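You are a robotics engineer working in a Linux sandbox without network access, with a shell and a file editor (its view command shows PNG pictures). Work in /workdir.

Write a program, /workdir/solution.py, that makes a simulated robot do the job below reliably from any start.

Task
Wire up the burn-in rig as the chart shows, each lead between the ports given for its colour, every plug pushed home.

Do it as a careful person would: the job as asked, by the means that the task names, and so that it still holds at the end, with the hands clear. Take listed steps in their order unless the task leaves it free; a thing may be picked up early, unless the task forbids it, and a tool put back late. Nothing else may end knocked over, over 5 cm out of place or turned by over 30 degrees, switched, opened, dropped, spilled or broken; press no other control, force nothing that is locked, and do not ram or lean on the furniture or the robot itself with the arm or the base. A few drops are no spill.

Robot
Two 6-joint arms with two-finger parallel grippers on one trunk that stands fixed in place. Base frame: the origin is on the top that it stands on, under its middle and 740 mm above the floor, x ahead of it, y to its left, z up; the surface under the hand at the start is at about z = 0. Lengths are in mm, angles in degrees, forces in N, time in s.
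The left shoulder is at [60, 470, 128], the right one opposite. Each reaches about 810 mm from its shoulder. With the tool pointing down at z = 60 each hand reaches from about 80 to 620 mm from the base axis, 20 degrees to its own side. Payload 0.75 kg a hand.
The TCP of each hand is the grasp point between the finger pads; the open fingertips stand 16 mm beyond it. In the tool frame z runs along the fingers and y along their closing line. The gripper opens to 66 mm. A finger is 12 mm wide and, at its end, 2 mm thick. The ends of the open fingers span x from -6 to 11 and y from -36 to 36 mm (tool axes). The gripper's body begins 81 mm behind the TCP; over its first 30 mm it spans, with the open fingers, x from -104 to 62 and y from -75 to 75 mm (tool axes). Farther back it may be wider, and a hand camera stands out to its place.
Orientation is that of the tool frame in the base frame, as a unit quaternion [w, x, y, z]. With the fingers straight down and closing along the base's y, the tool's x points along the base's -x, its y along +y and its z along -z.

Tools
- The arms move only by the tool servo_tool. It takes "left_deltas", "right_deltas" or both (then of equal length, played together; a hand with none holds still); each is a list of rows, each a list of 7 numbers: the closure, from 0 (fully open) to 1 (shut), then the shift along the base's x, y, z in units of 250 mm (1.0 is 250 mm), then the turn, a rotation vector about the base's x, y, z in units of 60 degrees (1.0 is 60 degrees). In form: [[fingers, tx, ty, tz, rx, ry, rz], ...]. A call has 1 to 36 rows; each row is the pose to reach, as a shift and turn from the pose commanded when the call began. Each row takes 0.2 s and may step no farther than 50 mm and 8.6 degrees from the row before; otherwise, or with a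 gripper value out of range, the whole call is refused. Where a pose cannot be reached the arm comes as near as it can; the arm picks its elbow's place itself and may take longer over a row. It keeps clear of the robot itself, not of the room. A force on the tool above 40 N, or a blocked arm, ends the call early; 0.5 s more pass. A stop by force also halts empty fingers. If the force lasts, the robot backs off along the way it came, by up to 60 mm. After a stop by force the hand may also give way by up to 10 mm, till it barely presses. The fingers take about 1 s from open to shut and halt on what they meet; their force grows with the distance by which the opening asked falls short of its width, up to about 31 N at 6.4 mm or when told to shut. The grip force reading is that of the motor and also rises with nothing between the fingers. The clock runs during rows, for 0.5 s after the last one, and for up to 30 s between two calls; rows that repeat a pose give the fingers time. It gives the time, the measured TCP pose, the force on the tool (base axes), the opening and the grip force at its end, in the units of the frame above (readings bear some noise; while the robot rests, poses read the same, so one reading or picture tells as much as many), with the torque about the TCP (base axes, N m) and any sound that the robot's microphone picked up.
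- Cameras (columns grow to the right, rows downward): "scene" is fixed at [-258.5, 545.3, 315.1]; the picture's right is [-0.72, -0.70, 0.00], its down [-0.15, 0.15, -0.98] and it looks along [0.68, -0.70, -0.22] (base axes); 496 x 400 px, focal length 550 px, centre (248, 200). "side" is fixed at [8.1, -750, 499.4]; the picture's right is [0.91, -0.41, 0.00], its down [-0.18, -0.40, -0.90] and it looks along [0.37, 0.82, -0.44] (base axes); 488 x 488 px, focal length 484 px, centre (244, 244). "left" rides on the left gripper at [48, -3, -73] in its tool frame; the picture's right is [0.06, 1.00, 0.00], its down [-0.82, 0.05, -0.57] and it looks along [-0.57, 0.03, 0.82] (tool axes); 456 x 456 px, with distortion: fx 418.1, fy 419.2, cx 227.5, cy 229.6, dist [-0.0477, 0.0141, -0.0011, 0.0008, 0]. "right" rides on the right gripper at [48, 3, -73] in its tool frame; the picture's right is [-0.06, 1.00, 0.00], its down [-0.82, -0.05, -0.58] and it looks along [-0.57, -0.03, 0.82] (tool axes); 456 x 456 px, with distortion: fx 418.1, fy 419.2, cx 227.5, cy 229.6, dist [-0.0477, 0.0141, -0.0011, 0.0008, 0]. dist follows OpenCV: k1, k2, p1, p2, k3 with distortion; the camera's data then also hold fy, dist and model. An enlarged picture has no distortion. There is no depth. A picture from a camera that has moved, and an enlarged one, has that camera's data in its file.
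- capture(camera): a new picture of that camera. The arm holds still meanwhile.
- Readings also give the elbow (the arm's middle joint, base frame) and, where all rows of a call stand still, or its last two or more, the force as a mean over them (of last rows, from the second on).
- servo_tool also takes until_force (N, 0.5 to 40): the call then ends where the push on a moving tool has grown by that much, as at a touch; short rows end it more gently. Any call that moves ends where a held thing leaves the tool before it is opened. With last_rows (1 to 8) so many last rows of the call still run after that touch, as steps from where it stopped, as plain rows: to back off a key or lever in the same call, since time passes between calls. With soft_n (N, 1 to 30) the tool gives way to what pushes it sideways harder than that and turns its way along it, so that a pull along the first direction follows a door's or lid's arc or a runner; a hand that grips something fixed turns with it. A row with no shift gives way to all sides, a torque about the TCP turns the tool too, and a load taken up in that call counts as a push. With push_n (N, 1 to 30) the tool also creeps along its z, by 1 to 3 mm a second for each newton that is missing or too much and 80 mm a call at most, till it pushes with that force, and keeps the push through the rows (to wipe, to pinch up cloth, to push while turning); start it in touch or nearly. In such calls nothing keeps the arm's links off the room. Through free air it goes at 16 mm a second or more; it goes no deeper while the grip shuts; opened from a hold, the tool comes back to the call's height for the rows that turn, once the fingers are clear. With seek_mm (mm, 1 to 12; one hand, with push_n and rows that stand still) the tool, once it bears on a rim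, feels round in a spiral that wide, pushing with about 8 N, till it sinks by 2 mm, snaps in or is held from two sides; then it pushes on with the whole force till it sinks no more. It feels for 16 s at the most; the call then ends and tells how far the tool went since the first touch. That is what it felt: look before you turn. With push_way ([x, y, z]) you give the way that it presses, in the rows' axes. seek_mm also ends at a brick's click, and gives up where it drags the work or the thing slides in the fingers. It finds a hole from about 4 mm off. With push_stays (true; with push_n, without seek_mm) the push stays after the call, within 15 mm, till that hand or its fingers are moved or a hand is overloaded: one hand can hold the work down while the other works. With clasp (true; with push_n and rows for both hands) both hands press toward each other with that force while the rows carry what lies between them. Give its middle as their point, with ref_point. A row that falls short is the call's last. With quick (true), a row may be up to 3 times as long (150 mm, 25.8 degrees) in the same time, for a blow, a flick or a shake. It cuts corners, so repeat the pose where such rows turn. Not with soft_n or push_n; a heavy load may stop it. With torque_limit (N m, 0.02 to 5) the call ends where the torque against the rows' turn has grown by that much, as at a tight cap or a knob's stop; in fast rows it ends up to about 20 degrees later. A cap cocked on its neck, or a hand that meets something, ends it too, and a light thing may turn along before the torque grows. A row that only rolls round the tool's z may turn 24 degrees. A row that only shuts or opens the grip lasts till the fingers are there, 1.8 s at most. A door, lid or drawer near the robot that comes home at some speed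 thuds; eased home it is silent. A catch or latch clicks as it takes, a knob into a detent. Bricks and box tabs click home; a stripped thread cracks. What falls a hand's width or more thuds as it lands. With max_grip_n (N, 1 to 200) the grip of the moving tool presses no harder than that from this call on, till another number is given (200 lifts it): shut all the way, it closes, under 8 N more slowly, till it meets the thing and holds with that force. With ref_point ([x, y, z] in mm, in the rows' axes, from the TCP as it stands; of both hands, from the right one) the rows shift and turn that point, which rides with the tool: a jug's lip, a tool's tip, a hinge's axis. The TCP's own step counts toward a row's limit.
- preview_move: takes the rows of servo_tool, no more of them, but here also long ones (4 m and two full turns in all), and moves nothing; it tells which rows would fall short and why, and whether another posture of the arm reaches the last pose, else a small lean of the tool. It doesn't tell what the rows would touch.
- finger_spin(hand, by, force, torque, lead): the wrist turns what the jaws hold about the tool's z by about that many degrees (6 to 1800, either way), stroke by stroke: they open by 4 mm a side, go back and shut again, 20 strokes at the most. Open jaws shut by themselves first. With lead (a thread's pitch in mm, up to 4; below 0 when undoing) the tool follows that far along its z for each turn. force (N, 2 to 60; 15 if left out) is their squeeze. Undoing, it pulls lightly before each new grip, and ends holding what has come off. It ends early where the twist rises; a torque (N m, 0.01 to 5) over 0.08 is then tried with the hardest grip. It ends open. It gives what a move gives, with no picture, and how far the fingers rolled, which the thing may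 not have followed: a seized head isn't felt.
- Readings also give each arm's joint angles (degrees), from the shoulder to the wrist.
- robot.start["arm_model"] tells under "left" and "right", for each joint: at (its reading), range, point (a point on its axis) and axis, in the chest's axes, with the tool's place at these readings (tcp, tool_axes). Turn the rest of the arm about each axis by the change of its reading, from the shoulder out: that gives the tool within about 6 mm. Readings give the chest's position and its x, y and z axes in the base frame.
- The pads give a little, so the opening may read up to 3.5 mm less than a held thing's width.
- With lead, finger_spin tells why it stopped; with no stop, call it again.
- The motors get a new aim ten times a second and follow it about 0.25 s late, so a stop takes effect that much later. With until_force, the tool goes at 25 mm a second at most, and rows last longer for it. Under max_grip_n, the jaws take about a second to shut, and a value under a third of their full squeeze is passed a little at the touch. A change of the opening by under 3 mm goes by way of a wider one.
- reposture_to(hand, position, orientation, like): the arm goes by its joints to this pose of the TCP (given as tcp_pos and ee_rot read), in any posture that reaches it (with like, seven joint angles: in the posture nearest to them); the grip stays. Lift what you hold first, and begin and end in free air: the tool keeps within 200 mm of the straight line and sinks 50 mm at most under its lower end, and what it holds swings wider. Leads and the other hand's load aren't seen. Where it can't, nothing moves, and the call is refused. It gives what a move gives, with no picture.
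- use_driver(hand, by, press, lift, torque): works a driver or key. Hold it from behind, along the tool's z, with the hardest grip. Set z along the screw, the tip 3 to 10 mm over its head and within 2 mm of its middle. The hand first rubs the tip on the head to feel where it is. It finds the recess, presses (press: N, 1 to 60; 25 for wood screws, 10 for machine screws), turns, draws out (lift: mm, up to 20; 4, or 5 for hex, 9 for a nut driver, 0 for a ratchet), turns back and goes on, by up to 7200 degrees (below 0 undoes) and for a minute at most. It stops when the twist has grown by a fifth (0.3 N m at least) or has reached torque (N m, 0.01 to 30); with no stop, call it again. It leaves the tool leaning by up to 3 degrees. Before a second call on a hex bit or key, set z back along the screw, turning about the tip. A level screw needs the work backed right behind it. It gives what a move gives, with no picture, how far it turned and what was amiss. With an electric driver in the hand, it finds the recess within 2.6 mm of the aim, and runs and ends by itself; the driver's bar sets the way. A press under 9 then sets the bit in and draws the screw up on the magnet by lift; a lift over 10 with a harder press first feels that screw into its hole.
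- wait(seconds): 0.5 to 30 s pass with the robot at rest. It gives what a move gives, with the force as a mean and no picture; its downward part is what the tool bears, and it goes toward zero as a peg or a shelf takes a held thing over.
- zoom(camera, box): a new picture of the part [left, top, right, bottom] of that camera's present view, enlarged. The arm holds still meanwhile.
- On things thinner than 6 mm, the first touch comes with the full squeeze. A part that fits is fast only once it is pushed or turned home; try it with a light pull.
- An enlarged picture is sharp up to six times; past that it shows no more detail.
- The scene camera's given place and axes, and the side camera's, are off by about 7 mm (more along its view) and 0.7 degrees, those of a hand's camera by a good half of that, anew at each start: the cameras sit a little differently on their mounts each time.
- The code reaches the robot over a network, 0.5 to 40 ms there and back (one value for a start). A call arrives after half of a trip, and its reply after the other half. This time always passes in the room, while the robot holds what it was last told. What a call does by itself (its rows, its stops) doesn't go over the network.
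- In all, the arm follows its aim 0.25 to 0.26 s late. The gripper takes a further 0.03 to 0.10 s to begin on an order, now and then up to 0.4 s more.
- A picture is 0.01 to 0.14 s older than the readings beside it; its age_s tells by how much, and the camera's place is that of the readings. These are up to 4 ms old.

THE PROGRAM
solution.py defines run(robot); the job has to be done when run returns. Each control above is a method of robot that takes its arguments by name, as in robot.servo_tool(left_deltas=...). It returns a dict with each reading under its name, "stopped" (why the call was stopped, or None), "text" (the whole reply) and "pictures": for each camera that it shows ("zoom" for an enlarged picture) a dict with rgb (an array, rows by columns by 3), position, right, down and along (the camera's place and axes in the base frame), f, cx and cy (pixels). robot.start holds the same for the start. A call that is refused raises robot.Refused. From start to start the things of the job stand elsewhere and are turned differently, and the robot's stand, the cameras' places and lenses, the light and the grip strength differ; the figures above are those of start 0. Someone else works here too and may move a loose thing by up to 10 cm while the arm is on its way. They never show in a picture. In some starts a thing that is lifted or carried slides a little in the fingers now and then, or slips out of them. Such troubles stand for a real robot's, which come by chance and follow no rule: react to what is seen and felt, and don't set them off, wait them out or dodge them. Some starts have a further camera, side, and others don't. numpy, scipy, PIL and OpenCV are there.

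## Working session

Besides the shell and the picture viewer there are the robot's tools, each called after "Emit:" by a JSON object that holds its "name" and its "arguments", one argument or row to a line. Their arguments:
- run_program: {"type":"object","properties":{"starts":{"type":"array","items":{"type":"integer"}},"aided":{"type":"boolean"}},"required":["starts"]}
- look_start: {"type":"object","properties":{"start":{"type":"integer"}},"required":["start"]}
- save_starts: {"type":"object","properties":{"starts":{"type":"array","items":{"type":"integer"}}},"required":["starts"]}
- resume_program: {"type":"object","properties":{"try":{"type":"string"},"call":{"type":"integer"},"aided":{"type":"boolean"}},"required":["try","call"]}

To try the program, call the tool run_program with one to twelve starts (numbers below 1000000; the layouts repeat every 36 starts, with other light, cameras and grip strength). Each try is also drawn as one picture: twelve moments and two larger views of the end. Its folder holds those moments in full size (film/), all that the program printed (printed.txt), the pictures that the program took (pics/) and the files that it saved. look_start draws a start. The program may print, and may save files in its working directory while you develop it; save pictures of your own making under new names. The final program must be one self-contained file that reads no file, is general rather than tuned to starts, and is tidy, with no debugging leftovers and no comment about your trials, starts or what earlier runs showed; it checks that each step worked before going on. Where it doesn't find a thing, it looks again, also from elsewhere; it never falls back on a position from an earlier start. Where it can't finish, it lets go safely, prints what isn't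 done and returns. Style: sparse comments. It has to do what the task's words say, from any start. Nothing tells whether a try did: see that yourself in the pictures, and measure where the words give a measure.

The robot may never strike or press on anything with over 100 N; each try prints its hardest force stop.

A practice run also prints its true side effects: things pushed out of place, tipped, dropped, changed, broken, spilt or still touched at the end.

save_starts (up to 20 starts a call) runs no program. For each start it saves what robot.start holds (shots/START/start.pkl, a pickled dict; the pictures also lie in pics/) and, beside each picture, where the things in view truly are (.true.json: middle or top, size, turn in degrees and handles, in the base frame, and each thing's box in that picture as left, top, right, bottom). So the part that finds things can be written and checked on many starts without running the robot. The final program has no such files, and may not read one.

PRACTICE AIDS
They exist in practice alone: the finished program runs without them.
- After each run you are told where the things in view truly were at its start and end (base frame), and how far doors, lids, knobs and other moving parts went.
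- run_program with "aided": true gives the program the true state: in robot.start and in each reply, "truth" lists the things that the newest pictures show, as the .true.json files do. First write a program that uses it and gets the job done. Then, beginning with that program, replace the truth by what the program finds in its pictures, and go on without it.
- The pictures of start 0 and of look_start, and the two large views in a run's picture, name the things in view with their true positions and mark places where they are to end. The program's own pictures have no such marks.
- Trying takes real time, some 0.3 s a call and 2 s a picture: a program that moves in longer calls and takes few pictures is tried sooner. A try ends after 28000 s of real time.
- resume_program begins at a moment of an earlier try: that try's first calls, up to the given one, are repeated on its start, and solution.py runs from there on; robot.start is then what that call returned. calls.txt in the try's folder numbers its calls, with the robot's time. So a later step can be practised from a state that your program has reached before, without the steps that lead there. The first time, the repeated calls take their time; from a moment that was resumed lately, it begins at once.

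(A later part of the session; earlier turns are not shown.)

```bash
cd /workdir; wc -l src/*.py dev/x_log.py; cat src/a_head.py src/b_view.py
```

```text
  142 src/a_head.py
  260 src/b_view.py
  296 src/c_arm.py
  209 src/d_plug.py
  119 src/e_clutter.py
  247 src/f_bench.py
  464 src/g_job.py
   76 dev/x_log.py
 1813 total
"""Wire up the burn-in rig.

All places are in the rig's frame: x into its front face, y to the left, z up from the bench, in mm and degrees.
Each arm calibrates itself against the rig's ports and lettering.
"""
from contextlib import suppress
from copy import copy
from functools import cached_property, lru_cache
from itertools import combinations, permutations, product

import cv2
import numpy as np
from scipy import ndimage
from scipy.linalg import block_diag
from scipy.optimize import least_squares
from scipy.sparse import coo_matrix
from scipy.sparse.csgraph import connected_components, dijkstra
from scipy.spatial import KDTree
from scipy.spatial.transform import Rotation

CHART = {
    'black': ('SUPPLY OUT', 'HUB DC'),
    'red': ('HUB 1', 'DOCK A IN'),
    'yellow': ('HUB 2', 'DOCK B IN'),
    'blue': ('HUB 3', 'LOGGER USB'),
    'green': ('LOGGER A', 'DOCK A SENSE'),
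    'white': ('LOGGER B', 'DOCK B SENSE'),
}
# port: kind, y, and the width, y and z of its label
PORTS = {
    'SUPPLY OUT': ('dc', 252.9, 14.3, 253.0, 38.0),
    'HUB DC': ('dc', 194.0, 9.2, 193.9, 38.07),
    'HUB 1': ('usb-a', 152.0, 2.8, 152.45, 38.0),
    'HUB 2': ('usb-a', 110.0, 3.9, 110.15, 38.13),
    'HUB 3': ('usb-a', 68.0, 3.9, 68.15, 37.97),
    'DOCK A IN': ('usb-c', 16.0, 6.9, 15.9, 38.03),
    'DOCK A SENSE': ('jack', -26.1, 22.6, -26.3, 38.04),
    'DOCK B IN': ('usb-c', -76.2, 6.9, -76.3, 38.03),
    'DOCK B SENSE': ('jack', -118.3, 22.6, -118.5, 38.04),
    'LOGGER USB': ('usb-c', -171.4, 14.0, -171.5, 38.1),
    'LOGGER A': ('jack', -213.5, 5.0, -213.55, 37.92),
    'LOGGER B': ('jack', -255.55, 4.2, -255.6, 38.0),
}
PORT_Z, RIG_TOP, CARRY_Z = 24.0, 46.1, 65.0
HOLES = {'dc': (6.3, 6.3), 'usb-a': (13.0, 5.3), 'usb-c': (9.4, 3.7), 'jack': (4.4, 4.4)}
# plug: length, width, height and corner radius of its body, length of its metal tip
PLUGS = {'dc': (28, 12, 11, 3.8, 10), 'usb-a': (30, 17, 10, 2.1, 9), 'usb-c': (26, 13, 9, 2.25, 6.5),
         'jack': (27, 11, 10, 3.5, 14)}
# length of the boot behind a plug; radius and length of a cable
BOOT, CABLE, LEAD = 12.0, 1.75, 370.0
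# box: grey of its case, grey of its print
SHADES = {'SUPPLY': (30, 140), 'HUB': (90, 15), 'DOCK A': (135, 15), 'DOCK B': (135, 15), 'LOGGER': (40, 140)}
# lettering on the lids: box, text, x, y, width, height
LIDS = [
    ('SUPPLY', 'SUPPLY', 10.3, 252.35, 46.5, 8.3), ('SUPPLY', '12V 3A', 26.3, 252.95, 22, 5),
    ('HUB', 'HUB', 10.3, 130.85, 25.5, 8.2), ('HUB', 'PELWISKET', 58.6, 130.7, 38.5, 5),
    ('DOCK A', 'DOCK', 10.35, -0.1, 35.5, 8.2), ('DOCK A', 'A', 10.55, -23.55, 7.6, 8.2),
    ('DOCK B', 'DOCK', 10.4, -92.25, 35.5, 8.2), ('DOCK B', 'B', 10.35, -115.9, 7, 8.2),
    ('LOGGER', 'LOGGER', 10.4, -213.9, 51, 8.3),
]
COLOURS = list(CHART)
X, Y, Z = np.eye(3)
GAP = 66.0
# the edge of a fingertip in the hand's frame, and how fast the finger widens and thickens from there
TIP_Z, TIP_FRONT, TIP_BACK = 16.0, -1.8, 8.7
WIDENING, THICKENING = 0.19, 0.47


class Trouble(Exception):
    """A step did not work out."""


class Unseen(Trouble):
    """A plug is not to be seen where it should be."""


def turn(v):
    return cv2.Rodrigues(np.radians(np.asarray(v, float)))[0]


def turn_of(R):
    return np.degrees(Rotation.from_matrix(R).as_rotvec())


def norm(v):
    return np.linalg.norm(v, axis=-1)


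def unit(v):
    return v / np.maximum(norm(v), 1e-9)[..., None]


def pose(p=(0, 0, 0), R=np.eye(3)):
    T = np.eye(4)
    T[:3, :3], T[:3, 3] = R, p
    return T


def inverse(T):
    return pose(-T[:3, :3].T @ T[:3, 3], T[:3, :3].T)


def carry(T, P):
    return np.asarray(P, float) @ T[:3, :3].T + T[:3, 3]


def moved(T, d):
    return pose(T[:3, 3] + d[:3], turn(d[3:]) @ T[:3, :3] if len(d) > 3 else T[:3, :3])


def between(A, B):
    return np.r_[B[:3, 3] - A[:3, 3], turn_of(B[:3, :3] @ A[:3, :3].T)]


def attitude(tilt, yaw=0.0):
    """The hand pointing down, its fingers swung forward by tilt."""
    return turn(Z * yaw) @ turn(Y * (180 - tilt))


def wrap(angle):
    return (angle + 180) % 360 - 180


def peak(a, b, c):
    return 0.5 * (a - c) / np.minimum(a - 2 * b + c, -1e-9)


def ramp(x, low, high):
    return np.clip((x - low) / (high - low), 0, 1)


def lattice(*axes):
    return np.stack(np.meshgrid(*axes, indexing='ij'), -1).astype(float)


MAT = lattice(np.arange(-300, -25, 4), np.arange(-400, 270, 4), [0]).reshape(-1, 3)


def socket(port):
    return pose([0, PORTS[port][1], PORT_Z])


class View:
    """A picture with the pose T of its camera."""

    def __init__(self, picture):
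        self.rgb = picture['rgb'].astype(np.float32)
        self.grey = cv2.GaussianBlur(self.rgb[..., :2].mean(2), (0, 0), 0.6)
        self.size = np.array(self.grey.shape[::-1])
        self.f = np.array([picture['f'], picture.get('fy', picture['f'])])
        self.c = np.array([picture['cx'], picture['cy']]) - 0.5
        self.dist = np.array(picture.get('dist', np.zeros(5)), float)
        axes = np.array([picture['right'], picture['down'], picture['along']]).T
        self.reported = pose(picture['position'], Rotation.from_matrix(axes).as_matrix())
        self.T = self.reported
        self.fingers = self.hidden = np.zeros(self.grey.shape, bool)

    def px(self, P, T=None):
        T = self.T if T is None else T
        c = (np.asarray(P, float) - T[:3, 3]) @ T[:3, :3]
        z = np.maximum(c[..., 2], 1)
        x, y = np.clip(c[..., 0] / z, -2, 2), np.clip(c[..., 1] / z, -2, 2)
        k1, k2, p1, p2 = self.dist[:4]
        r = x * x + y * y
        g = 1 + k1 * r + k2 * r * r + 2 * (p1 * y + p2 * x)
        return np.stack([x * g + p2 * r, y * g + p1 * r], -1) * self.f + self.c

    def shows(self, uv):
        k = np.rint(uv).astype(int)
        inside = ((k >= 1) & (k < self.size - 1)).all(-1)
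        k = np.clip(k, 0, self.size - 1)
        return inside & ~self.hidden[k[..., 1], k[..., 0]]

    def merit(self, P):
        """How well it shows some points on the bench: the nearer and the steeper, the better."""
        ray = self.T[:3, 3] - P
        return self.shows(self.px(P)) * 300 * ray[..., 2] / norm(ray) ** 2

    def covered(self, P, margin=0):
        """The pixels behind the convex hull of some points."""
        mask = np.zeros(self.grey.shape, np.uint8)
        hull = cv2.convexHull(np.rint(self.px(P)).astype(np.int32))
        cv2.fillConvexPoly(mask, hull, 1)
        cv2.polylines(mask, [hull], True, 1, 1 + 2 * int(margin))
        return mask > 0

    def finger(self, side, gap, margin=0):
        points = [[x, side * (gap / 2 + y), TIP_Z - d] for d in (0, 70) for y in (0, 0.4 + THICKENING * d)
                  for x in (TIP_FRONT - WIDENING * d, TIP_BACK + WIDENING * d)]
        return self.covered(carry(self.hand, points), margin)

    def hide_fingers(self, gap):
        self.fingers = self.hidden = self.finger(-1, gap, 5) | self.finger(1, gap, 5)

    def hide_only_pads(self, gap):
        pads = [lattice((-25, TIP_BACK + 1), side * (gap / 2 + np.array([0.6, 2])), (0, TIP_Z)) for side in (-1, 1)]
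        self.hidden = np.any([self.covered(carry(self.hand, pad.reshape(-1, 3))) for pad in pads], 0)

    def without(self, plugs):
        """The same picture with these plugs blanked out."""
        view = copy(self)
        view.hidden = np.any([self.hidden, *(self.covered(plug.skin, 1) for plug in plugs)], 0)
        return view

    @cached_property
    def balanced(self):
        """The picture in units of the mat's grey."""
        uv = self.px(MAT)
        uv = uv[self.shows(uv) & (sample(self.fingers.astype(np.float32), uv) == 0)]
        seen = sample(self.rgb, uv) if len(uv) > 30 else self.rgb[~self.fingers]
        grey = seen[np.ptp(seen, axis=1) <= np.percentile(np.ptp(seen, axis=1), 70)]
        return self.rgb / np.maximum(np.percentile(grey, 60, axis=0), 10).astype(np.float32)

    @cached_property
    def paints(self):
        """For each lead, how much each pixel looks like it."""
        image = cv2.GaussianBlur(self.balanced, (0, 0), 0.7)
        r, g, b = cv2.split(image)
        top, low = image.max(2), image.min(2)
        tint = (top - low) / (top + 0.3)
        mat = ((tint < 0.1) & (abs(g - 1) < 0.4) & ~self.hidden).astype(np.float32)
        light = (cv2.blur(g * mat, (91, 91)) + 0.02) / (cv2.blur(mat, (91, 91)) + 0.02)

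        def over(p, q):
            return (p - q) / (p + q + 0.3)

        black, shiny = (ramp(top / light, *limits) * ramp(tint, 0.3, 0.2) * ~self.fingers
                        for limits in ((0.6, 0.4), (0.76, 0.62)))
        return {'black': np.maximum(black, shiny * cv2.morphologyEx(black, cv2.MORPH_CLOSE, np.ones((19, 19)))),
                'red': ramp(over(r, g), 0.17, 0.35) * ramp(over(r, g) - over(g, b), -0.05, 0.1),
                'yellow': ramp(over(g, b), 0.23, 0.43) * ramp(over(r, g), -0.08, 0),
                'blue': ramp(over(b, g), 0.08, 0.24),
                'green': ramp(over(g, np.maximum(r, b)), 0.05, 0.2),
                'white': ramp(low / light, 1.15, 1.45) * ramp(tint, 0.27, 0.19)}

    @cached_property
    def bare(self):
        """How much each pixel shows no lead at all."""
        return 1 - np.max(list(self.paints.values()), 0)

    @cached_property
    def contrasts(self):
        """For each lead, a picture that falls off at the outline of its plugs."""
        return {**self.paints, 'black': -np.log(cv2.GaussianBlur(self.grey, (0, 0), 0.8) + 8),
                'white': 1.5 * cv2.GaussianBlur(self.balanced.min(2), (0, 0), 0.8)}


def sample(image, uv):
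    uv = np.asarray(uv, np.float32)
    flat = uv.reshape(-1, 2)
    sheet = np.resize(flat, (len(flat) // 1000 + 1, 1000, 2))
    values = cv2.remap(image, sheet, None, cv2.INTER_LINEAR, borderMode=cv2.BORDER_REPLICATE)
    return values.reshape(-1, *image.shape[2:])[:len(flat)].reshape(uv.shape[:-1] + image.shape[2:])


class Mark:
    """A flat pattern at a known place on the rig."""

    def __init__(self, name, place, down, size, art, ground, margin):
        self.name, self.place, self.axes = name, np.array(place, float), np.array([-Y, down])
        self.size, self.art = np.array(size, float), art.astype(np.float32)
        self.ground, self.margin = ground, margin

    def template(self, scale, blur=0.9):
        n = 2 * np.ceil((self.size / 2 + self.margin) * scale).astype(int) + 1
        shape = np.array(self.art.shape[::-1])
        k = self.size * scale * 3 / shape
        art = cv2.GaussianBlur(self.art, (0, 0), max(0.3, 0.4 / k[0]), sigmaY=max(0.3, 0.4 / k[1]))
        shift = (n * 3 - 1) / 2 - k * (shape - 1) / 2
        art = cv2.warpAffine(art, np.c_[np.diag(k), shift], tuple(n * 3), borderValue=self.ground)
        return cv2.GaussianBlur(cv2.resize(art, tuple(n), interpolation=cv2.INTER_AREA), (0, 0), blur)

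    def find(self, view, reach):
        """Its pixel and how well it matches there, within reach pixels of where it is expected."""
        at = view.px(self.place)
        scale = norm(view.px(self.place + self.axes) - at)
        if not view.shows(at) or (scale * self.size).min() < 2.5 or (scale * self.size).max() > 400:
            return None, 0.0
        template = self.template(scale)
        n = np.array(template.shape[::-1]) // 2 + reach
        grid = np.dstack(np.meshgrid(np.arange(-n[0], n[0] + 1), np.arange(-n[1], n[1] + 1))) / scale
        score = cv2.matchTemplate(sample(view.grey, view.px(self.place + grid @ self.axes)), template,
                                  cv2.TM_CCOEFF_NORMED)
        j, i = np.unravel_index(score.argmax(), score.shape)
        if min(i, j) == 0 or max(i, j) == 2 * reach:
            return None, 0.0
        shift = (np.array([i + peak(*score[j, i - 1:i + 2]), j + peak(*score[j - 1:j + 2, i])]) - reach) / scale
        corners = shift + (self.size / 2 + self.margin) * [[1, 1], [1, -1], [-1, 1], [-1, -1]]
        if not view.shows(view.px(self.place + corners @ self.axes)).all():
            return None, 0.0
        return view.px(self.place + shift @ self.axes), float(score[j, i])


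def lettering(text, case, ink):
    sheet = np.zeros((200, 130 * len(text) + 60), np.uint8)
    cv2.putText(sheet, text, (30, 150), cv2.FONT_HERSHEY_SIMPLEX, 5, 255, 24)
    x, y, w, h = cv2.boundingRect(sheet)
    return case + (ink - case) * (sheet[y:y + h, x:x + w] / 255)


def rig_marks():
    marks = []
    for port, (kind, y, width, label_y, label_z) in PORTS.items():
        box, text = port.rsplit(' ', 1)
        case, ink = SHADES[box]
        w, h = HOLES[kind]
        a, b = np.meshgrid(*(np.linspace(-1, 1, 160) * (s / 2 + 0.6) for s in (w, h)))
        out = np.hypot(a, b) - w / 2 if w == h else np.maximum(abs(a) - w / 2, abs(b) - h / 2)
        art = np.where(out < 0, 12, np.where(out < 0.61, 95, case))
        marks.append(Mark(port, (0, y, PORT_Z), -Z, (w + 1.2, h + 1.2), art, case, 2.0))
        marks.append(Mark(port + ' label', (0.37, label_y, label_z), -Z, (width, 6.1),
                          lettering(text, case, ink), case, 2.0))
    for box, text, x, y, w, h in LIDS:
        marks.append(Mark('lid', (x, y, RIG_TOP), -X, (w, h), lettering(text, *SHADES[box]), SHADES[box][0], 2.5))
    marks.append(Mark('display', (47.8, -213.6, RIG_TOP), -X, (92, 30), np.zeros((60, 184)), 1, 5.0))
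    return marks


MARKS = rig_marks()


def locate(view, reaches):
    """Fit the camera's pose to the marks. Gives the marks that agree and the information matrix of the fit."""
    slack = np.array([20, 20, 20, 5, 5, 5.0])
    for reach in reaches:
        found = [(m, *m.find(view, reach)) for m in MARKS]
        found = [(m, uv) for m, uv, score in found if score > 0.7]
        if len(found) < 4:
            return [], None
        places, pixels = np.array([m.place for m, _ in found]), np.array([uv for _, uv in found])

        def misfit(d):
            return np.r_[(view.px(places, moved(view.T, d)) - pixels).ravel(), d / slack]

        fit = least_squares(misfit, np.zeros(6), loss='soft_l1', max_nfev=25)
        fit = least_squares(misfit, fit.x, loss='cauchy', f_scale=0.5, max_nfev=25)
        view.T = moved(view.T, fit.x)
    good = norm(view.px(places) - pixels) < 1.2
    at = view.px(places[good])
    J = np.array([(view.px(places[good], moved(view.T, d)) - at).ravel() for d in np.eye(6) * 0.01]) / 0.01
    return [m for (m, _), ok in zip(found, good) if ok], J @ J.T / 0.15 ** 2 + np.diag(slack ** -2)


def search_rig(view):
    """Find the rig by the names on its lids, with nothing known but the camera's reported pose."""
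    guesses = []
    across, ahead = np.meshgrid(240 - np.arange(481.0), 180 - np.arange(361.0))
    grain = np.random.default_rng(0).random(across.shape, np.float32) * 3
    eye, along = view.reported[:3, 3], view.reported[:3, 2]
    middle = eye + along * (RIG_TOP - eye[2]) / min(along[2], -0.3)
    for yaw in range(-20, 21, 5):
        R = turn(Z * yaw)
        plane = middle + np.dstack([ahead, across, 0 * across]) @ R.T
        image = sample(view.grey, view.px(plane, view.reported)) + grain
        for mark in MARKS:
            if mark.name == 'lid' and mark.size[0] > 25 and mark.size[1] > 6:
                template = mark.template(np.ones(2))
                score = cv2.matchTemplate(image, template, cv2.TM_CCOEFF_NORMED)
                j, i = np.unravel_index(score.argmax(), score.shape)
                place = plane[j + template.shape[0] // 2, i + template.shape[1] // 2]
                guesses.append((score[j, i], pose(place - R @ mark.place, R)))
    fits = []
    for _, rig in sorted(guesses, key=lambda g: -g[0])[:4]:
        view.T = inverse(rig) @ view.reported
        fits.append((*locate(view, (12, 4, 3)), view.T))
    marks, information, view.T = max(fits, key=lambda f: len(f[0]))
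    return marks, information


def edge_line(grey, a, b, outward):
    """The straight dark-to-light edge near the stretch from a to b."""
    normal = (b - a)[::-1] * [1, -1] / norm(b - a)
    normal *= np.sign(normal @ outward)
    steps = np.arange(-5, 5.01, 0.25)
    points = a + (b - a) * np.linspace(0.15, 0.85, 16)[:, None]
    rise = np.gradient(sample(grey, points[:, None] + steps[:, None] * normal), axis=1)
    weight = np.maximum(rise - 0.4 * rise.max(1, keepdims=True), 0) + 1e-9
    points = points + ((weight * steps).sum(1) / weight.sum(1))[:, None] * normal
    dx, dy, x, y = cv2.fitLine(points.astype(np.float32), cv2.DIST_HUBER, 0, 0.01, 0.01).ravel()
    return np.cross([x, y, 1], [dx, dy, 0])


def finger_corners(views):
    """Pixels of the front and back corner of each open fingertip: what stays dark from view to view."""
    view, corners = views[-1], []
    grey = cv2.GaussianBlur(np.percentile([v.rgb.max(2) for v in views], 55, axis=0), (0, 0), 0.7)
    padded = np.pad(np.log(grey + 10), 100, 'edge')
    for inward in (1, -1):
        tip = view.px(carry(view.hand, [[x, -inward * GAP / 2, TIP_Z] for x in (TIP_FRONT, TIP_BACK)]))
        i, j = np.rint(tip.mean(0)).astype(int)
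        shape = 1 - view.finger(-inward, GAP)[j - 36:j + 36, i - 30:i + 30].astype(np.float32)
        score = cv2.matchTemplate(padded[j + 4:j + 196, i + 10:i + 190], shape, cv2.TM_CCOEFF_NORMED)
        front, back = tip + cv2.minMaxLoc(score)[3] - 60
        for _ in range(2):
            end = edge_line(grey, back, front, [inward, 0])
            points = np.cross(end, [edge_line(grey, front, front + [-9 * inward, 23], [inward, 0]),
                                    edge_line(grey, back + [-5 * inward, 2], back + [-35 * inward, 12], [0, -1])])
            front, back = points[:, :2] / (points[:, 2:] + 1e-12)
        corners += [front, back]
    return np.array(corners)
```

```bash
cd /workdir; cat src/c_arm.py src/d_plug.py
```

```text
def finger_points(gap, depths):
    """Points along the outer edges of both fingers, in the hand's frame."""
    return np.array([[x, side * (gap / 2 + THICKENING * d), TIP_Z - d] for side in (-1, 1) for d in depths
                     for x in (TIP_FRONT - WIDENING * d, TIP_BACK + WIDENING * d)])


BULK = np.vstack([lattice((-104, -50, 0, 62), (-75, -25, 25, 75), (-81, -111)).reshape(-1, 3),
                  lattice([66], (-30, 0, 30), [-60])[0, :, 0], lattice([82], (-30, 0, 30), [-80])[0, :, 0]])


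def skyline(P):
    """How high the rig, the units on its docks and the chart behind it stand under some points."""
    x, y = P[..., 0], P[..., 1]
    return np.maximum(np.select([x > 16, x > -3], [64, RIG_TOP + 1]) * (abs(y) < 295), (x - 95) * 4)


def headroom(T, gap, margin=8):
    """How far a hand at this pose is above the bench and the rig; its body and camera keep a margin."""
    fingers, bulk = carry(T, finger_points(gap, range(0, 90, 6))), carry(T, BULK)
    plugs = 30 * (bulk[:, 0] > -50)
    return min((fingers[:, 2] - skyline(fingers)).min(), (bulk[:, 2] - np.maximum(skyline(bulk), plugs)).min() - margin)


class Arm:
    """One arm: its kinematics, its calibration against the rig, and moves that allow for joint friction."""

    JOINTS = [0, 1, 3, 4, 5, 6]
    # spread of the unknowns: base pose, camera mount, joint zeros, joint gains
    SPREAD = np.r_[300, 300, 6, 0.5, 0.5, 15, 3, 3, 3, 0.4, 0.4, 0.4, 1, 0.7, 0.7, 2, 2, 2, [0.005] * 6]
    # why the arm trails its command: offset of the commanded pose, joint friction, sag, and a rest that drifts
    LAG = np.r_[[0] * 6, 0.17, 0.97, 0.46, 0.19, 0.24, 0.26, 0.28, 0.13, 0.3, [0] * 6]
    LAG_SPREAD = np.r_[2, 2, 3, 1.2, 1, 0.3, 0.04, 0.15, 0.08, 0.05, 0.06, 0.05, 0.05, 0.05, 0.3, [0.05] * 6]
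    STIFFNESS = np.array([1.7, 4.5, 4.5, 2, 3, 2])

    def __init__(self, robot, side):
        self.robot, self.side, self.sign = robot, side, 1 if side == 'left' else -1
        start = robot.start
        model = start['arm_model'][side]
        chest = pose(start['chest position'], np.array(start['chest axes']).T)
        self.home = np.array(model['at'])[self.JOINTS]
        self.limits = np.array(model['range'])[self.JOINTS]
        self.points = carry(chest, model['point'])[self.JOINTS]
        axes = np.array(model['axis'])[self.JOINTS] @ chest[:3, :3].T
        self.axes = axes / norm(axes)[:, None]
        self.tool = pose(carry(chest, model['tcp']),
                         Rotation.from_matrix(chest[:3, :3] @ np.array(model['tool_axes']).T).as_matrix())
        self.closure, self.heard = 0.0, set()
        self.read(start)
        self.command = moved(self.reported, 8 * Z)
        self.lag, self.lag_spread = self.LAG.copy(), np.diag(self.LAG_SPREAD ** 2)
        self.mount = inverse(self.reported) @ View(start['pictures'][side]).reported
        self.camera_in_hand = self.mount
        self.fixes, self.x = [], np.zeros(len(self.SPREAD))

    def chain(self, q):
        """The TCP's pose in the base frame and its Jacobian."""
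        T, axes, points = np.eye(4), [], []
        for axis, point, angle in zip(self.axes, self.points, q - self.home):
            axes.append(T[:3, :3] @ axis)
            points.append(carry(T, point))
            R = turn(axis * angle)
            T = T @ pose(point - R @ point, R)
        T = T @ self.tool
        return T, np.r_[np.radians(np.cross(axes, T[:3, 3] - points)).T, np.transpose(axes)]

    def camera(self, q):
        """The camera's calibrated pose, with its Jacobians for the joints and for the calibration."""
        x, q0 = self.x, q - self.home
        T, J = self.chain(q + x[12:18] + x[18:] * q0)
        B = turn(x[3:6])
        T = pose(x[:3], B) @ T
        C = T @ moved(self.mount, x[6:12])
        spin = B @ J[3:]
        J = np.r_[B @ J[:3] + np.radians(np.cross(spin.T, C[:3, 3] - T[:3, 3])).T, spin]
        base = np.eye(6)
        base[:3, 3:] = np.radians(np.cross(np.eye(3), C[:3, 3] - x[:3])).T
        return C, J, np.c_[base, np.kron(np.eye(2), T[:3, :3]), J, J * q0]

    def hand_at(self, q):
        C, J, _ = self.camera(q)
        H = C @ inverse(self.camera_in_hand)
        return H, np.r_[J[:3] + np.radians(np.cross(J[3:].T, H[:3, 3] - C[:3, 3])).T, J[3:]]

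    @property
    def base(self):
        return pose(self.x[:3], turn(self.x[3:6]))

    @property
    def hand(self):
        return self.hand_at(self.q)[0]

    def solve(self, T, q, model=None):
        """Joint angles near q for a pose, and what is left of the distance."""
        q, weight = np.array(q, float), np.array([1, 1, 1, 4, 4, 4.0])
        for _ in range(30):
            now, J = (model or self.hand_at)(q)
            miss, J = between(now, T) * weight, J * weight[:, None]
            if norm(miss) < 0.005:
                break
            step = np.linalg.solve(J.T @ J + 1e-3 * np.eye(6), J.T @ miss)
            q += step * min(1, 20 / abs(step).max())
        return q, norm(miss)

    def posture(self, T, elbow=36):
        """Joint angles for a pose, or None if it is not comfortably within reach."""
        wrist = carry(inverse(self.base) @ T @ inverse(self.tool), self.points[4])
        if norm(wrist - self.points[1]) > 615 or norm(wrist[:2]) < 115 or carry(inverse(self.base), T[:3, 3])[0] < 120:
            return None
        facing = np.degrees(np.arctan2(-T[0, 1], T[1, 1]))
        q, miss = self.solve(T, [50, 15, 95, 0, 70, 50 + self.sign * facing])
        q[5] = wrap(q[5])
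        inside = (q > self.limits[:, 0] + 5).all() and (q < self.limits[:, 1] - 5).all()
        return q if miss < 0.1 and inside and elbow < q[2] < 150 and q[4] > 15 and abs(q[3]) < 100 else None

    def reaches(self, *poses):
        return all(self.posture(T) is not None for T in poses)

    def read(self, reply):
        self.reply = reply
        w, *v = reply[self.side + '_ee_rot']
        self.reported = pose(reply[self.side + '_tcp_pos'], Rotation.from_quat([*v, w]).as_matrix())
        self.q = self.solve(self.reported, np.array(reply[self.side + '_joint angles'])[self.JOINTS], self.chain)[0]
        self.gap = reply[self.side + '_finger_gap']
        self.listen(reply)

    def listen(self, reply):
        """A plug snaps as it goes home and pops as it comes out."""
        for line in reply.get('text', '').splitlines():
            self.heard |= {sound for sound in ('snap', 'pop') if line.startswith('heard') and sound in line}
        return reply

    def calibrate(self, view, information):
        spread = np.linalg.inv(information) + np.diag([0.2, 0.2, 0.2, 0.05, 0.05, 0.05]) ** 2
        if not self.fixes:
            base = view.T @ inverse(view.reported)
            self.x[:6] = between(np.eye(4), base)
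        self.fixes.append((view.q, view.T, np.linalg.cholesky(np.linalg.inv(spread)).T))
        for _ in range(4 if len(self.fixes) < 6 else 1):
            H, g = np.diag(self.SPREAD ** -2), -self.x / self.SPREAD ** 2
            for q, T, W in self.fixes[-80:]:
                C, _, G = self.camera(q)
                A, r = W @ G, W @ between(C, T)
                weight = 1 / (1 + r @ r / 60) if len(self.fixes) > 8 else 1
                H, g = H + weight * A.T @ A, g + weight * A.T @ r
            self.x = self.x + np.linalg.solve(H, g)

    def view(self, picture):
        view = View(picture)
        view.q = self.solve(view.reported @ inverse(self.mount), self.q, self.chain)[0]
        view.T = self.camera(view.q)[0]
        view.hand = view.T @ inverse(self.camera_in_hand)
        view.hide_fingers(self.gap)
        return view

    def look(self, picture=None):
        """A picture from the hand's camera, which also refines the calibration where it shows the rig."""
        view = self.view(picture or self.listen(self.robot.capture(camera=self.side))['pictures'][self.side])
        if self.fixes:
            view.marks, information = locate(view, (30, 5, 3) if len(self.fixes) < 5 else (6, 3))
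        else:
            view.marks, information = search_rig(view)
        if len(view.marks) >= 5:
            self.calibrate(view, information)
        view.T = self.camera(view.q)[0]
        view.hand = view.T @ inverse(self.camera_in_hand)
        return view

    def vantage(self, place, distance, lean, yaw):
        """The pose of the hand whose camera sees a place from this direction, or None if it cannot go there."""
        R = attitude(lean - 27, yaw)
        T = pose(place - distance * attitude(lean, yaw)[:, 2] - R @ self.camera_in_hand[:3, 3], R)
        return T if headroom(T, GAP) > 30 and self.reaches(T) else None

    def find_fingers(self, views):
        """Place the camera on the hand by the open fingertips in its pictures."""
        pixels = finger_corners(views)
        tips = np.array([[x, y, TIP_Z] for y in (-GAP / 2, GAP / 2) for x in (TIP_FRONT, TIP_BACK)])
        guess = moved(self.mount, np.r_[0, 0, 0, self.x[9:12]])
        fit = least_squares(lambda d: np.r_[(views[0].px(tips, moved(guess, d)) - pixels).ravel() / 0.5,
                                            d / [6, 6, 6, 0.3, 0.3, 0.3]], np.zeros(6))
        if abs(fit.fun).max() > 4:
            return False
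        self.camera_in_hand = moved(guess, fit.x)
        return True

    def send(self, poses):
        """Command poses one after the other, in steps that the servo allows."""
        rows = []
        for A, B in zip([self.command, *poses], poses):
            d = between(A, B)
            n = 1 + int(max(norm(d[:3]) / 49, norm(d[3:]) / 8.2))
            rows += [between(self.command, moved(A, d * k / n)) / [250, 250, 250, 60, 60, 60] for k in range(1, n + 1)]
        rows = np.array(rows[:36])
        self.read(self.robot.servo_tool(**{self.side + '_deltas': [[float(self.closure), *row] for row in rows.tolist()]}))
        self.command = moved(self.command, rows[-1] * [250, 250, 250, 60, 60, 60])
        if self.reply['stopped']:
            self.command = self.aim(self.q, np.zeros(6))
            self.lag_spread[:6, :6] += np.diag([10, 10, 10, 2, 2, 2]) ** 2

    def lag_terms(self, q, way):
        T, J = self.chain(q)
        lever = np.degrees(J[2] - 100 * np.radians(np.cross(J[3:].T, T[:3, 2])[:, 2])) / 100
        return np.c_[-np.linalg.pinv(J) @ block_diag(np.eye(3), T[:3, :3]), np.diag(way),
                     np.diag(lever)[:, [1, 2, 4]], np.eye(6)]

    def aim(self, q, way):
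        """The pose to command for the joints to come to rest at q, sliding in the given ways."""
        return self.chain(q + self.lag_terms(q, way) @ self.lag)[0]

    def follow(self, path, hold, learn):
        """Run through joint angles, and learn from where the arm ends up."""
        steps = np.diff([self.q, *path], axis=0)
        ways = np.tanh(steps / 0.03)
        aims = [self.aim(q, way) for q, way in zip(path, ways)]
        self.send(aims + aims[-1:] * hold)
        if self.reply['stopped'] or not learn:
            return
        P, H, miss = self.lag_spread, self.lag_terms(path[-1], ways[-1]), path[-1] - self.q
        kept = np.r_[[1] * 15, [np.exp(-0.05 - abs(steps.sum(0)).max() / 20)] * 6]
        P = P * np.outer(kept, kept) + np.diag((1 - kept ** 2) * 0.12 ** 2)
        miss, self.lag = miss + H @ (self.lag * (1 - kept)), self.lag * kept
        noise = 0.1 + min(0.15, 0.05 * abs(steps[-1]).max()) + self.LAG[6:12] * np.exp(-abs(steps[-2:].sum(0)) / 0.08)
        S = H @ P @ H.T + np.diag(noise ** 2)
        if miss @ np.linalg.solve(S, miss) > 60:
            P[:6, :6] += np.diag([10, 10, 10, 2, 2, 2]) ** 2
            S = H @ P @ H.T + np.diag(noise ** 2)
        gain = np.linalg.solve(S, H @ P).T
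        self.lag, self.lag_spread = self.lag + gain @ miss, P - gain @ H @ P
        self.command = pose(self.command[:3, 3] + self.lag[:3], self.command[:3, :3] @ turn(self.lag[3:6]))
        self.lag[:6] = 0

    def line(self, A, B, q, speed):
        d = between(A, B)
        n = int(np.ceil(max(norm(d[:3]) / (0.2 * speed), norm(d[3:]) / 6, 0.5)))
        path = []
        for k in range(1, n + 1):
            q, miss = self.solve(moved(A, d * k / n), q)
            if miss > 0.5:
                raise Trouble('out of reach')
            path.append(q)
        return path

    def play(self, path, hold=0, learn=True):
        for k in range(0, len(path), 30):
            self.follow(np.array(path[k:k + 30]), hold if k + 30 >= len(path) else 0, learn)
            if self.reply['stopped']:
                raise Trouble(f'the {self.side} arm was stopped: {self.reply["stopped"]}')

    def move(self, *poses, speed=150, hold=0, learn=True):
        """Go in straight lines through poses of the hand."""
        path = [self.q]
        for A, B in zip([self.hand, *poses], poses):
            path += self.line(A, B, path[-1], speed)
        self.play(path[1:], hold, learn)

    def travel(self, T, speed=190, above=45):
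        """Go to a pose by the joints, well above the bench and the rig on the way."""
        goal = self.posture(T, elbow=25)
        if goal is None:
            raise Trouble('out of reach')
        shares = np.linspace(0, 1, 25)
        path = self.q + (goal - self.q) * shares[:, None]
        poses = [self.hand_at(q)[0] for q in path]
        room = np.array([headroom(P, max(self.gap, GAP * (1 - self.closure)), -20) for P in poses])
        wanted = np.minimum(above, np.minimum(room[0] + 150 * shares, room[-1] + 150 * (1 - shares)))
        lifts = (np.maximum(wanted - room, 0)[:, None] - 200 * abs(shares - shares[:, None])).max(0)
        path = [self.q, *(self.solve(moved(P, Z * up), q)[0] for P, q, up in zip(poses, path, lifts)), goal]
        poses = [self.hand_at(q)[0] for q in path]
        steps = np.array([between(A, B) for A, B in zip(poses, poses[1:])])
        times = np.r_[0, np.cumsum(np.max([norm(steps[:, :3]) / (0.2 * speed), norm(steps[:, 3:]) / 6,
                                           abs(np.diff(path, axis=0)).max(1) / 12], 0) + 1e-6)]
        ticks = np.cumsum([0.5, *[1] * int(times[-1]), 0.5, 0.2])
        self.play(np.transpose([np.interp(ticks / ticks[-1] * times[-1], times, q) for q in np.transpose(path)]), hold=1)

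    def arrive(self, T, way, run=4.0):
        """Come to a pose with a short run-up along way, so that every joint slides in from a known side."""
        q = self.solve(T, self.q)[0]
        d = q - self.solve(moved(T, -run * way), q)[0]
        d = np.sign(d) * np.maximum(abs(d), [0.2, 0.35, 0.35, 0.4, 0.4, 0.4])
        lead_in = self.line(self.hand, self.hand_at(q - 1.15 * d)[0], self.q, 50)
        self.play([*lead_in, *(q - d * np.array([1.15, 0.55, 0.2, 0])[:, None])])
        return between(self.hand, T)

    def press(self, T, force):
        """Aim at a pose and lean on whatever is in the way with a further force."""
        q = self.solve(T, self.q)[0]
        give = np.degrees(self.hand_at(q)[1][:3]).T @ force / 1000 / self.STIFFNESS
        way = np.tanh((q - self.solve(moved(T, -unit(force)), q)[0]) / 0.03)
        goal = between(self.command, self.aim(q + give, way))
        self.send([moved(self.command, goal * share) for share in (0.35, 0.7, 1, 1)])

    def grip(self, gap):
        self.closure = float(np.clip(1 - gap / GAP, 0, 1))
        self.send([self.command])


class Plug:
    """A plug at pose T: origin where the metal tip leaves the body, x along the tip, y across the wide side."""

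    def __init__(self, colour, kind, T):
        self.colour, self.kind, self.T = colour, kind, T
        self.length, self.width, self.height, self.radius, self.tip = PLUGS[kind]
        self.core = np.array([self.length, self.width, self.height]) / 2 - self.radius
        self.centre = -X * self.length / 2
        self.middle, self.tail = carry(T, [self.centre, -X * (self.length + BOOT)])
        self.spine = carry(T, np.linspace(0, -self.length, 4)[:, None] * X)[:, :2]
        self.yaw = np.degrees(np.arctan2(T[1, 0], T[0, 0]))
        self.on_edge = 'usb' in kind and abs(T[2, 1]) > 0.7
        self.match, self.fill, self.port = 0.0, 0.0, None

    def at(self, T):
        return Plug(self.colour, self.kind, T)

    def lying(self, tail, heading):
        R = turn(Z * np.degrees(np.arctan2(heading[1], heading[0])))
        return self.at(pose([*tail, self.height / 2] + R[:, 0] * (self.length + BOOT), R))

    def shifted(self, d):
        """Its pose after a small move about its middle, in its own axes."""
        R = turn(d[3:])
        return self.T @ pose(d[:3] + self.centre - R @ self.centre, R)

    @cached_property
    def skin(self):
        """Points all over its body and boot."""
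        P = lattice(np.linspace(-1, 1, 13), *[np.linspace(-1, 1, 5)] * 2).reshape(-1, 3)
        P = P[abs(P).max(1) == 1] * (self.core + self.radius)
        inner = P.clip(-self.core, self.core)
        boot = lattice(-self.length - np.arange(2, BOOT + 1, 2), (-2, 2), (-2, 2)).reshape(-1, 3)
        return carry(self.T, np.vstack([self.centre + inner + self.radius * unit(P - inner), boot]))

    def boot_radius(self, x):
        return np.interp(x + self.length, [-BOOT, 0], [2.2, 3.2])

    def clearance(self, P):
        """Distance of points in its own frame from its body and boot."""
        out = abs(P - self.centre) - self.core
        body = norm(np.maximum(out, 0)) + np.minimum(out.max(-1), 0) - self.radius
        x = np.clip(P[..., 0], -self.length - BOOT, -self.length)
        return np.minimum(body, norm(P - x[..., None] * X) - self.boot_radius(x))

    def outline(self, eye, step):
        """Points and normals of its outline as seen from eye, all in its own frame."""
        corners = self.centre + self.core * lattice(*[(-1, 1)] * 3).reshape(8, 3)
        along = unit(self.centre - eye)
        flat = (corners - eye) / ((corners - eye) @ along)[:, None] @ np.linalg.svd([along])[2][1:].T
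        a = corners[cv2.convexHull(flat.astype(np.float32), returnPoints=False).ravel()]
        b = np.roll(a, -1, 0)
        n = unit(np.cross(a - eye, b - eye))
        n *= np.sign(((a - self.centre) * n).sum(1, keepdims=True))
        points, normals = [a], [unit(n + np.roll(n, 1, 0))]
        for k, count in enumerate(np.ceil(norm(b - a) / step).astype(int)):
            points.append(a[k] + (b[k] - a[k]) * (np.arange(count)[:, None] + 0.5) / count)
            normals.append(np.tile(n[k], (count, 1)))
        normals = np.vstack(normals)
        points = np.vstack(points) + self.radius * normals
        x = np.arange(-self.length - BOOT + 1, -self.length - 1, step)[:, None]
        for side in unit(np.cross([X, -X], eye)):
            points = np.vstack([points, x * X + self.boot_radius(x) * side])
            normals = np.vstack([normals, 0 * x + side])
        rays = (points + normals)[:, None] + unit(points - eye)[:, None] * np.arange(-21, 22, 3)[:, None]
        free = self.clearance(rays).min(1) > 0.5
        return points[free], normals[free]

    def edges(self, view, reach):
        """Outline points and normals, where the picture shows them within reach mm, and mm per pixel across."""
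        P, N = self.outline(carry(inverse(self.T), view.T[:3, 3]), 1.2)
        uv = view.px(carry(self.T, P))
        n = view.px(carry(self.T, P + N)) - uv
        shown = view.shows(uv + n) & view.shows(uv - n)
        P, N, uv, n = P[shown], N[shown], uv[shown], n[shown]
        steps = np.linspace(-reach, reach, 41)
        fall = -np.gradient(sample(view.contrasts[self.colour], uv[:, None] + steps[:, None] * n[:, None]), steps, axis=1)
        k = (fall * (1 - 0.5 * (steps / reach) ** 2)).argmax(1).clip(1, 39)
        before, top, after = (fall[np.arange(len(k)), k + i] for i in (-1, 0, 1))
        uv = uv + n * (steps[k] + peak(before, top, after).clip(-1, 1) * reach / 20)[:, None]
        return P, N, uv, n / norm(n)[:, None] ** 2 * ramp(top, 0.08, 0.4)[:, None]

    def fitted(self, views, spread, reaches=(3.5, 2, 1.2)):
        """The plug moved, by about spread at most, to where its outline meets the edges in the views."""
        d, plug = np.zeros(6), self
        for reach in reaches:
            edges = [plug.edges(view, reach) for view in views]

            def misses(d):
                T = self.shifted(d)
                return np.concatenate([((v.px(carry(T, P)) - uv) * n).sum(1) for v, (P, _, uv, n) in zip(views, edges)])

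            miss = misses(d)
            J = np.array([misses(d + e) - miss for e in np.eye(6) * 0.05]).T / 0.05
            prior = np.diag((0.5 / np.array(spread)) ** 2)
            for scale in reach * np.array([0.6, 0.4, 0.3, 0.2, 0.2, 0.2]):
                W = J.T / (1 + (miss / scale) ** 2)
                step = -np.linalg.solve(W @ J + prior, W @ miss + prior @ d)
                d, miss = d + step, miss + J @ step
            plug = self.at(self.shifted(d))
        sharp, weight = np.hstack([[norm(n) > 0, 1 + 2.5 * abs(N[:, 0])] for _, N, _, n in edges])
        plug.match = (sharp * weight) @ (abs(miss) < 0.5) / max(weight.sum(), 50)
        plug.fill = plug.filled(views)
        return plug

    def filled(self, views):
        """How well its body and its boot show in its colour, where nothing else is in front."""
        body = self.centre + self.core * lattice(np.linspace(-1, 1, 9), *[(-1, 0, 1)] * 2).reshape(-1, 3)
        boot = -X * np.arange(self.length + 2, self.length + BOOT + 4)[:, None]
        shares = []
        for P in (carry(self.T, body), carry(self.T, boot)):
            own, bare, shown = sum(np.array([sample(v.paints[self.colour], v.px(P)), sample(v.bare, v.px(P)),
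                                             np.ones(len(P))]) @ v.shows(v.px(P)) for v in views)
            shares.append((own / max(own + bare, 0.7 * shown, 0.7 * len(P)), 1 - bare / max(shown, 1)))
        return min(shares[0][0], 1.3 * shares[1][1])

    @property
    def score(self):
        return self.match * self.fill - 0.06 * abs(self.T[2, 1]) * ('usb' in self.kind)


def seated_in(port):
    plug = Plug(next(c for c in COLOURS if port in CHART[c]), PORTS[port][0], socket(port))
    plug.port = port
    return plug


def spot(views, colour, kind, place, roll, lift):
    """The best match for a plug near a place, lift mm above the bench, and how good it is."""
    plug = Plug(colour, kind, np.eye(4))
    z = abs(turn(X * roll)[2]) @ plug.core + plug.radius
    grid = lattice(np.arange(-plug.length - BOOT, 5, 2), np.arange(-16, 16.1, 1.6), [0]).reshape(-1, 3)
    turns = np.array([turn(Z * yaw) for yaw in range(0, 360, 12)])
    shifts = lattice(*[np.arange(-10, 11, 2.5)] * 2, [z + lift]).reshape(-1, 3) + [*place[:2], 0]
    cells = (grid - plug.centre) @ turns.transpose(0, 2, 1)
    cells = (cells[:, None, :, :2] + (shifts[:, None, :2] - place[:2]) + 48)[..., ::-1].astype(np.float32)
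    score = weight = 0
    for view in views:
        uv = view.px(lattice(*[np.arange(-48, 49)] * 2, [z + lift])[:, :, 0] + [*place[:2], 0])
        shown = view.shows(uv)
        seen = shown[34:63, 34:63].mean()
        if seen < 0.5:
            continue
        rays = (view.T[:3, 3] - shifts.mean(0)) @ turns
        rays = grid[:, None] + (rays / rays[:, 2:])[:, None, None] * np.linspace(-z + 1.5, z - 1.5, 3)[:, None]
        gap = plug.clearance(rays @ turn(X * roll)).min(-1)
        inside, around = ramp(gap, 0.5, -1) * np.where(grid[:, 0] < -plug.length - 2, 2, 1), ramp(gap, 0, 1.5) * (gap < 4)
        own, bare = (sample(sample(image, uv) * shown, cells) for image in (view.paints[colour], view.bare))
        score = score + ((own - bare) @ inside[..., None] - own @ around[..., None])[..., 0] / inside.sum(1).mean()
        weight += seen
    if not weight:
        return plug, 0.0
    k, j = np.unravel_index(score.argmax(), score.shape)
    return plug.at(pose(shifts[j] - turns[k] @ plug.centre, turns[k] @ turn(X * roll))), score[k, j] / weight


def blobs(views, colour, middle, reach):
    """Places on the bench where the views show a lump of this colour."""
    grid = lattice(np.arange(max(middle[0] - reach, -420), min(middle[0] + reach, -8), 1.5),
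                   np.arange(middle[1] - reach, middle[1] + reach, 1.5), [5])[:, :, 0]
    total = count = 0
    for view in views:
        uv = view.px(grid)
        shown = view.shows(uv) * ramp(unit(view.T[:3, 3] - grid)[..., 2], 0.4, 0.6)
        total, count = total + sample(view.paints[colour], uv) * shown, count + shown
    paint = total / np.maximum(count, 0.8)
    lumps = cv2.GaussianBlur(paint, (0, 0), 3.5) - cv2.GaussianBlur(paint, (0, 0), 12)
    tops = (lumps == ndimage.maximum_filter(lumps, 13)) & (lumps > 0.26)
    return grid[tops][np.argsort(-lumps[tops])][:6]


def best_views(views, place):
    around = place + lattice((-15, 15), (-15, 15), [0])
    return sorted(views, key=lambda view: -view.merit(around).mean())[:3]


def refitted(views, plug):
    return plug.fitted(best_views(views, plug.middle), [5, 5, 2, 8, 4, 10])


def candidates(views, colour, kinds, middle, reach, known):
    """Batches of plugs that the views may show: those known, those lying at a lump of the colour, those propped up."""
    yield [refitted(views, plug) for plug in known if plug.kind in kinds]
    askew = (0, 45, 90, 135)
    for (lift, rolls), place in product([(0, (0, 90)), (3, askew), (11, askew)], blobs(views, colour, middle, reach)):
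        spots = [spot(best_views(views, place), colour, kind, place, roll, lift)
                 for kind in set(kinds) for roll in (rolls if 'usb' in kind else [0])]
        yield [refitted(views, plug) for plug, score in spots if score > 0.3]


def find_plugs(views, colour, kinds, middle, reach, known):
    """The likeliest plugs of this colour and these kinds within reach of a place."""
    plugs, rest, kinds = [], views, list(kinds)
    while kinds:
        found = []
        for batch in candidates(rest, colour, kinds, middle, reach, known):
            found += [p for p in batch if p.score > 0.3 and all(norm(p.middle - q.middle) > 9 for q in plugs)]
            if any(plug.score > 0.78 for plug in found):
                break
        if not found:
            break
        plugs.append(max(found, key=lambda p: p.score))
        kinds.remove(plugs[-1].kind)
        rest = [view.without(plugs) for view in views]
    if len(plugs) == 2 and norm(plugs[0].middle - plugs[1].middle) < 40:
        plugs[0] = refitted([view.without(plugs[1:]) for view in views], plugs[0])
    return plugs
```

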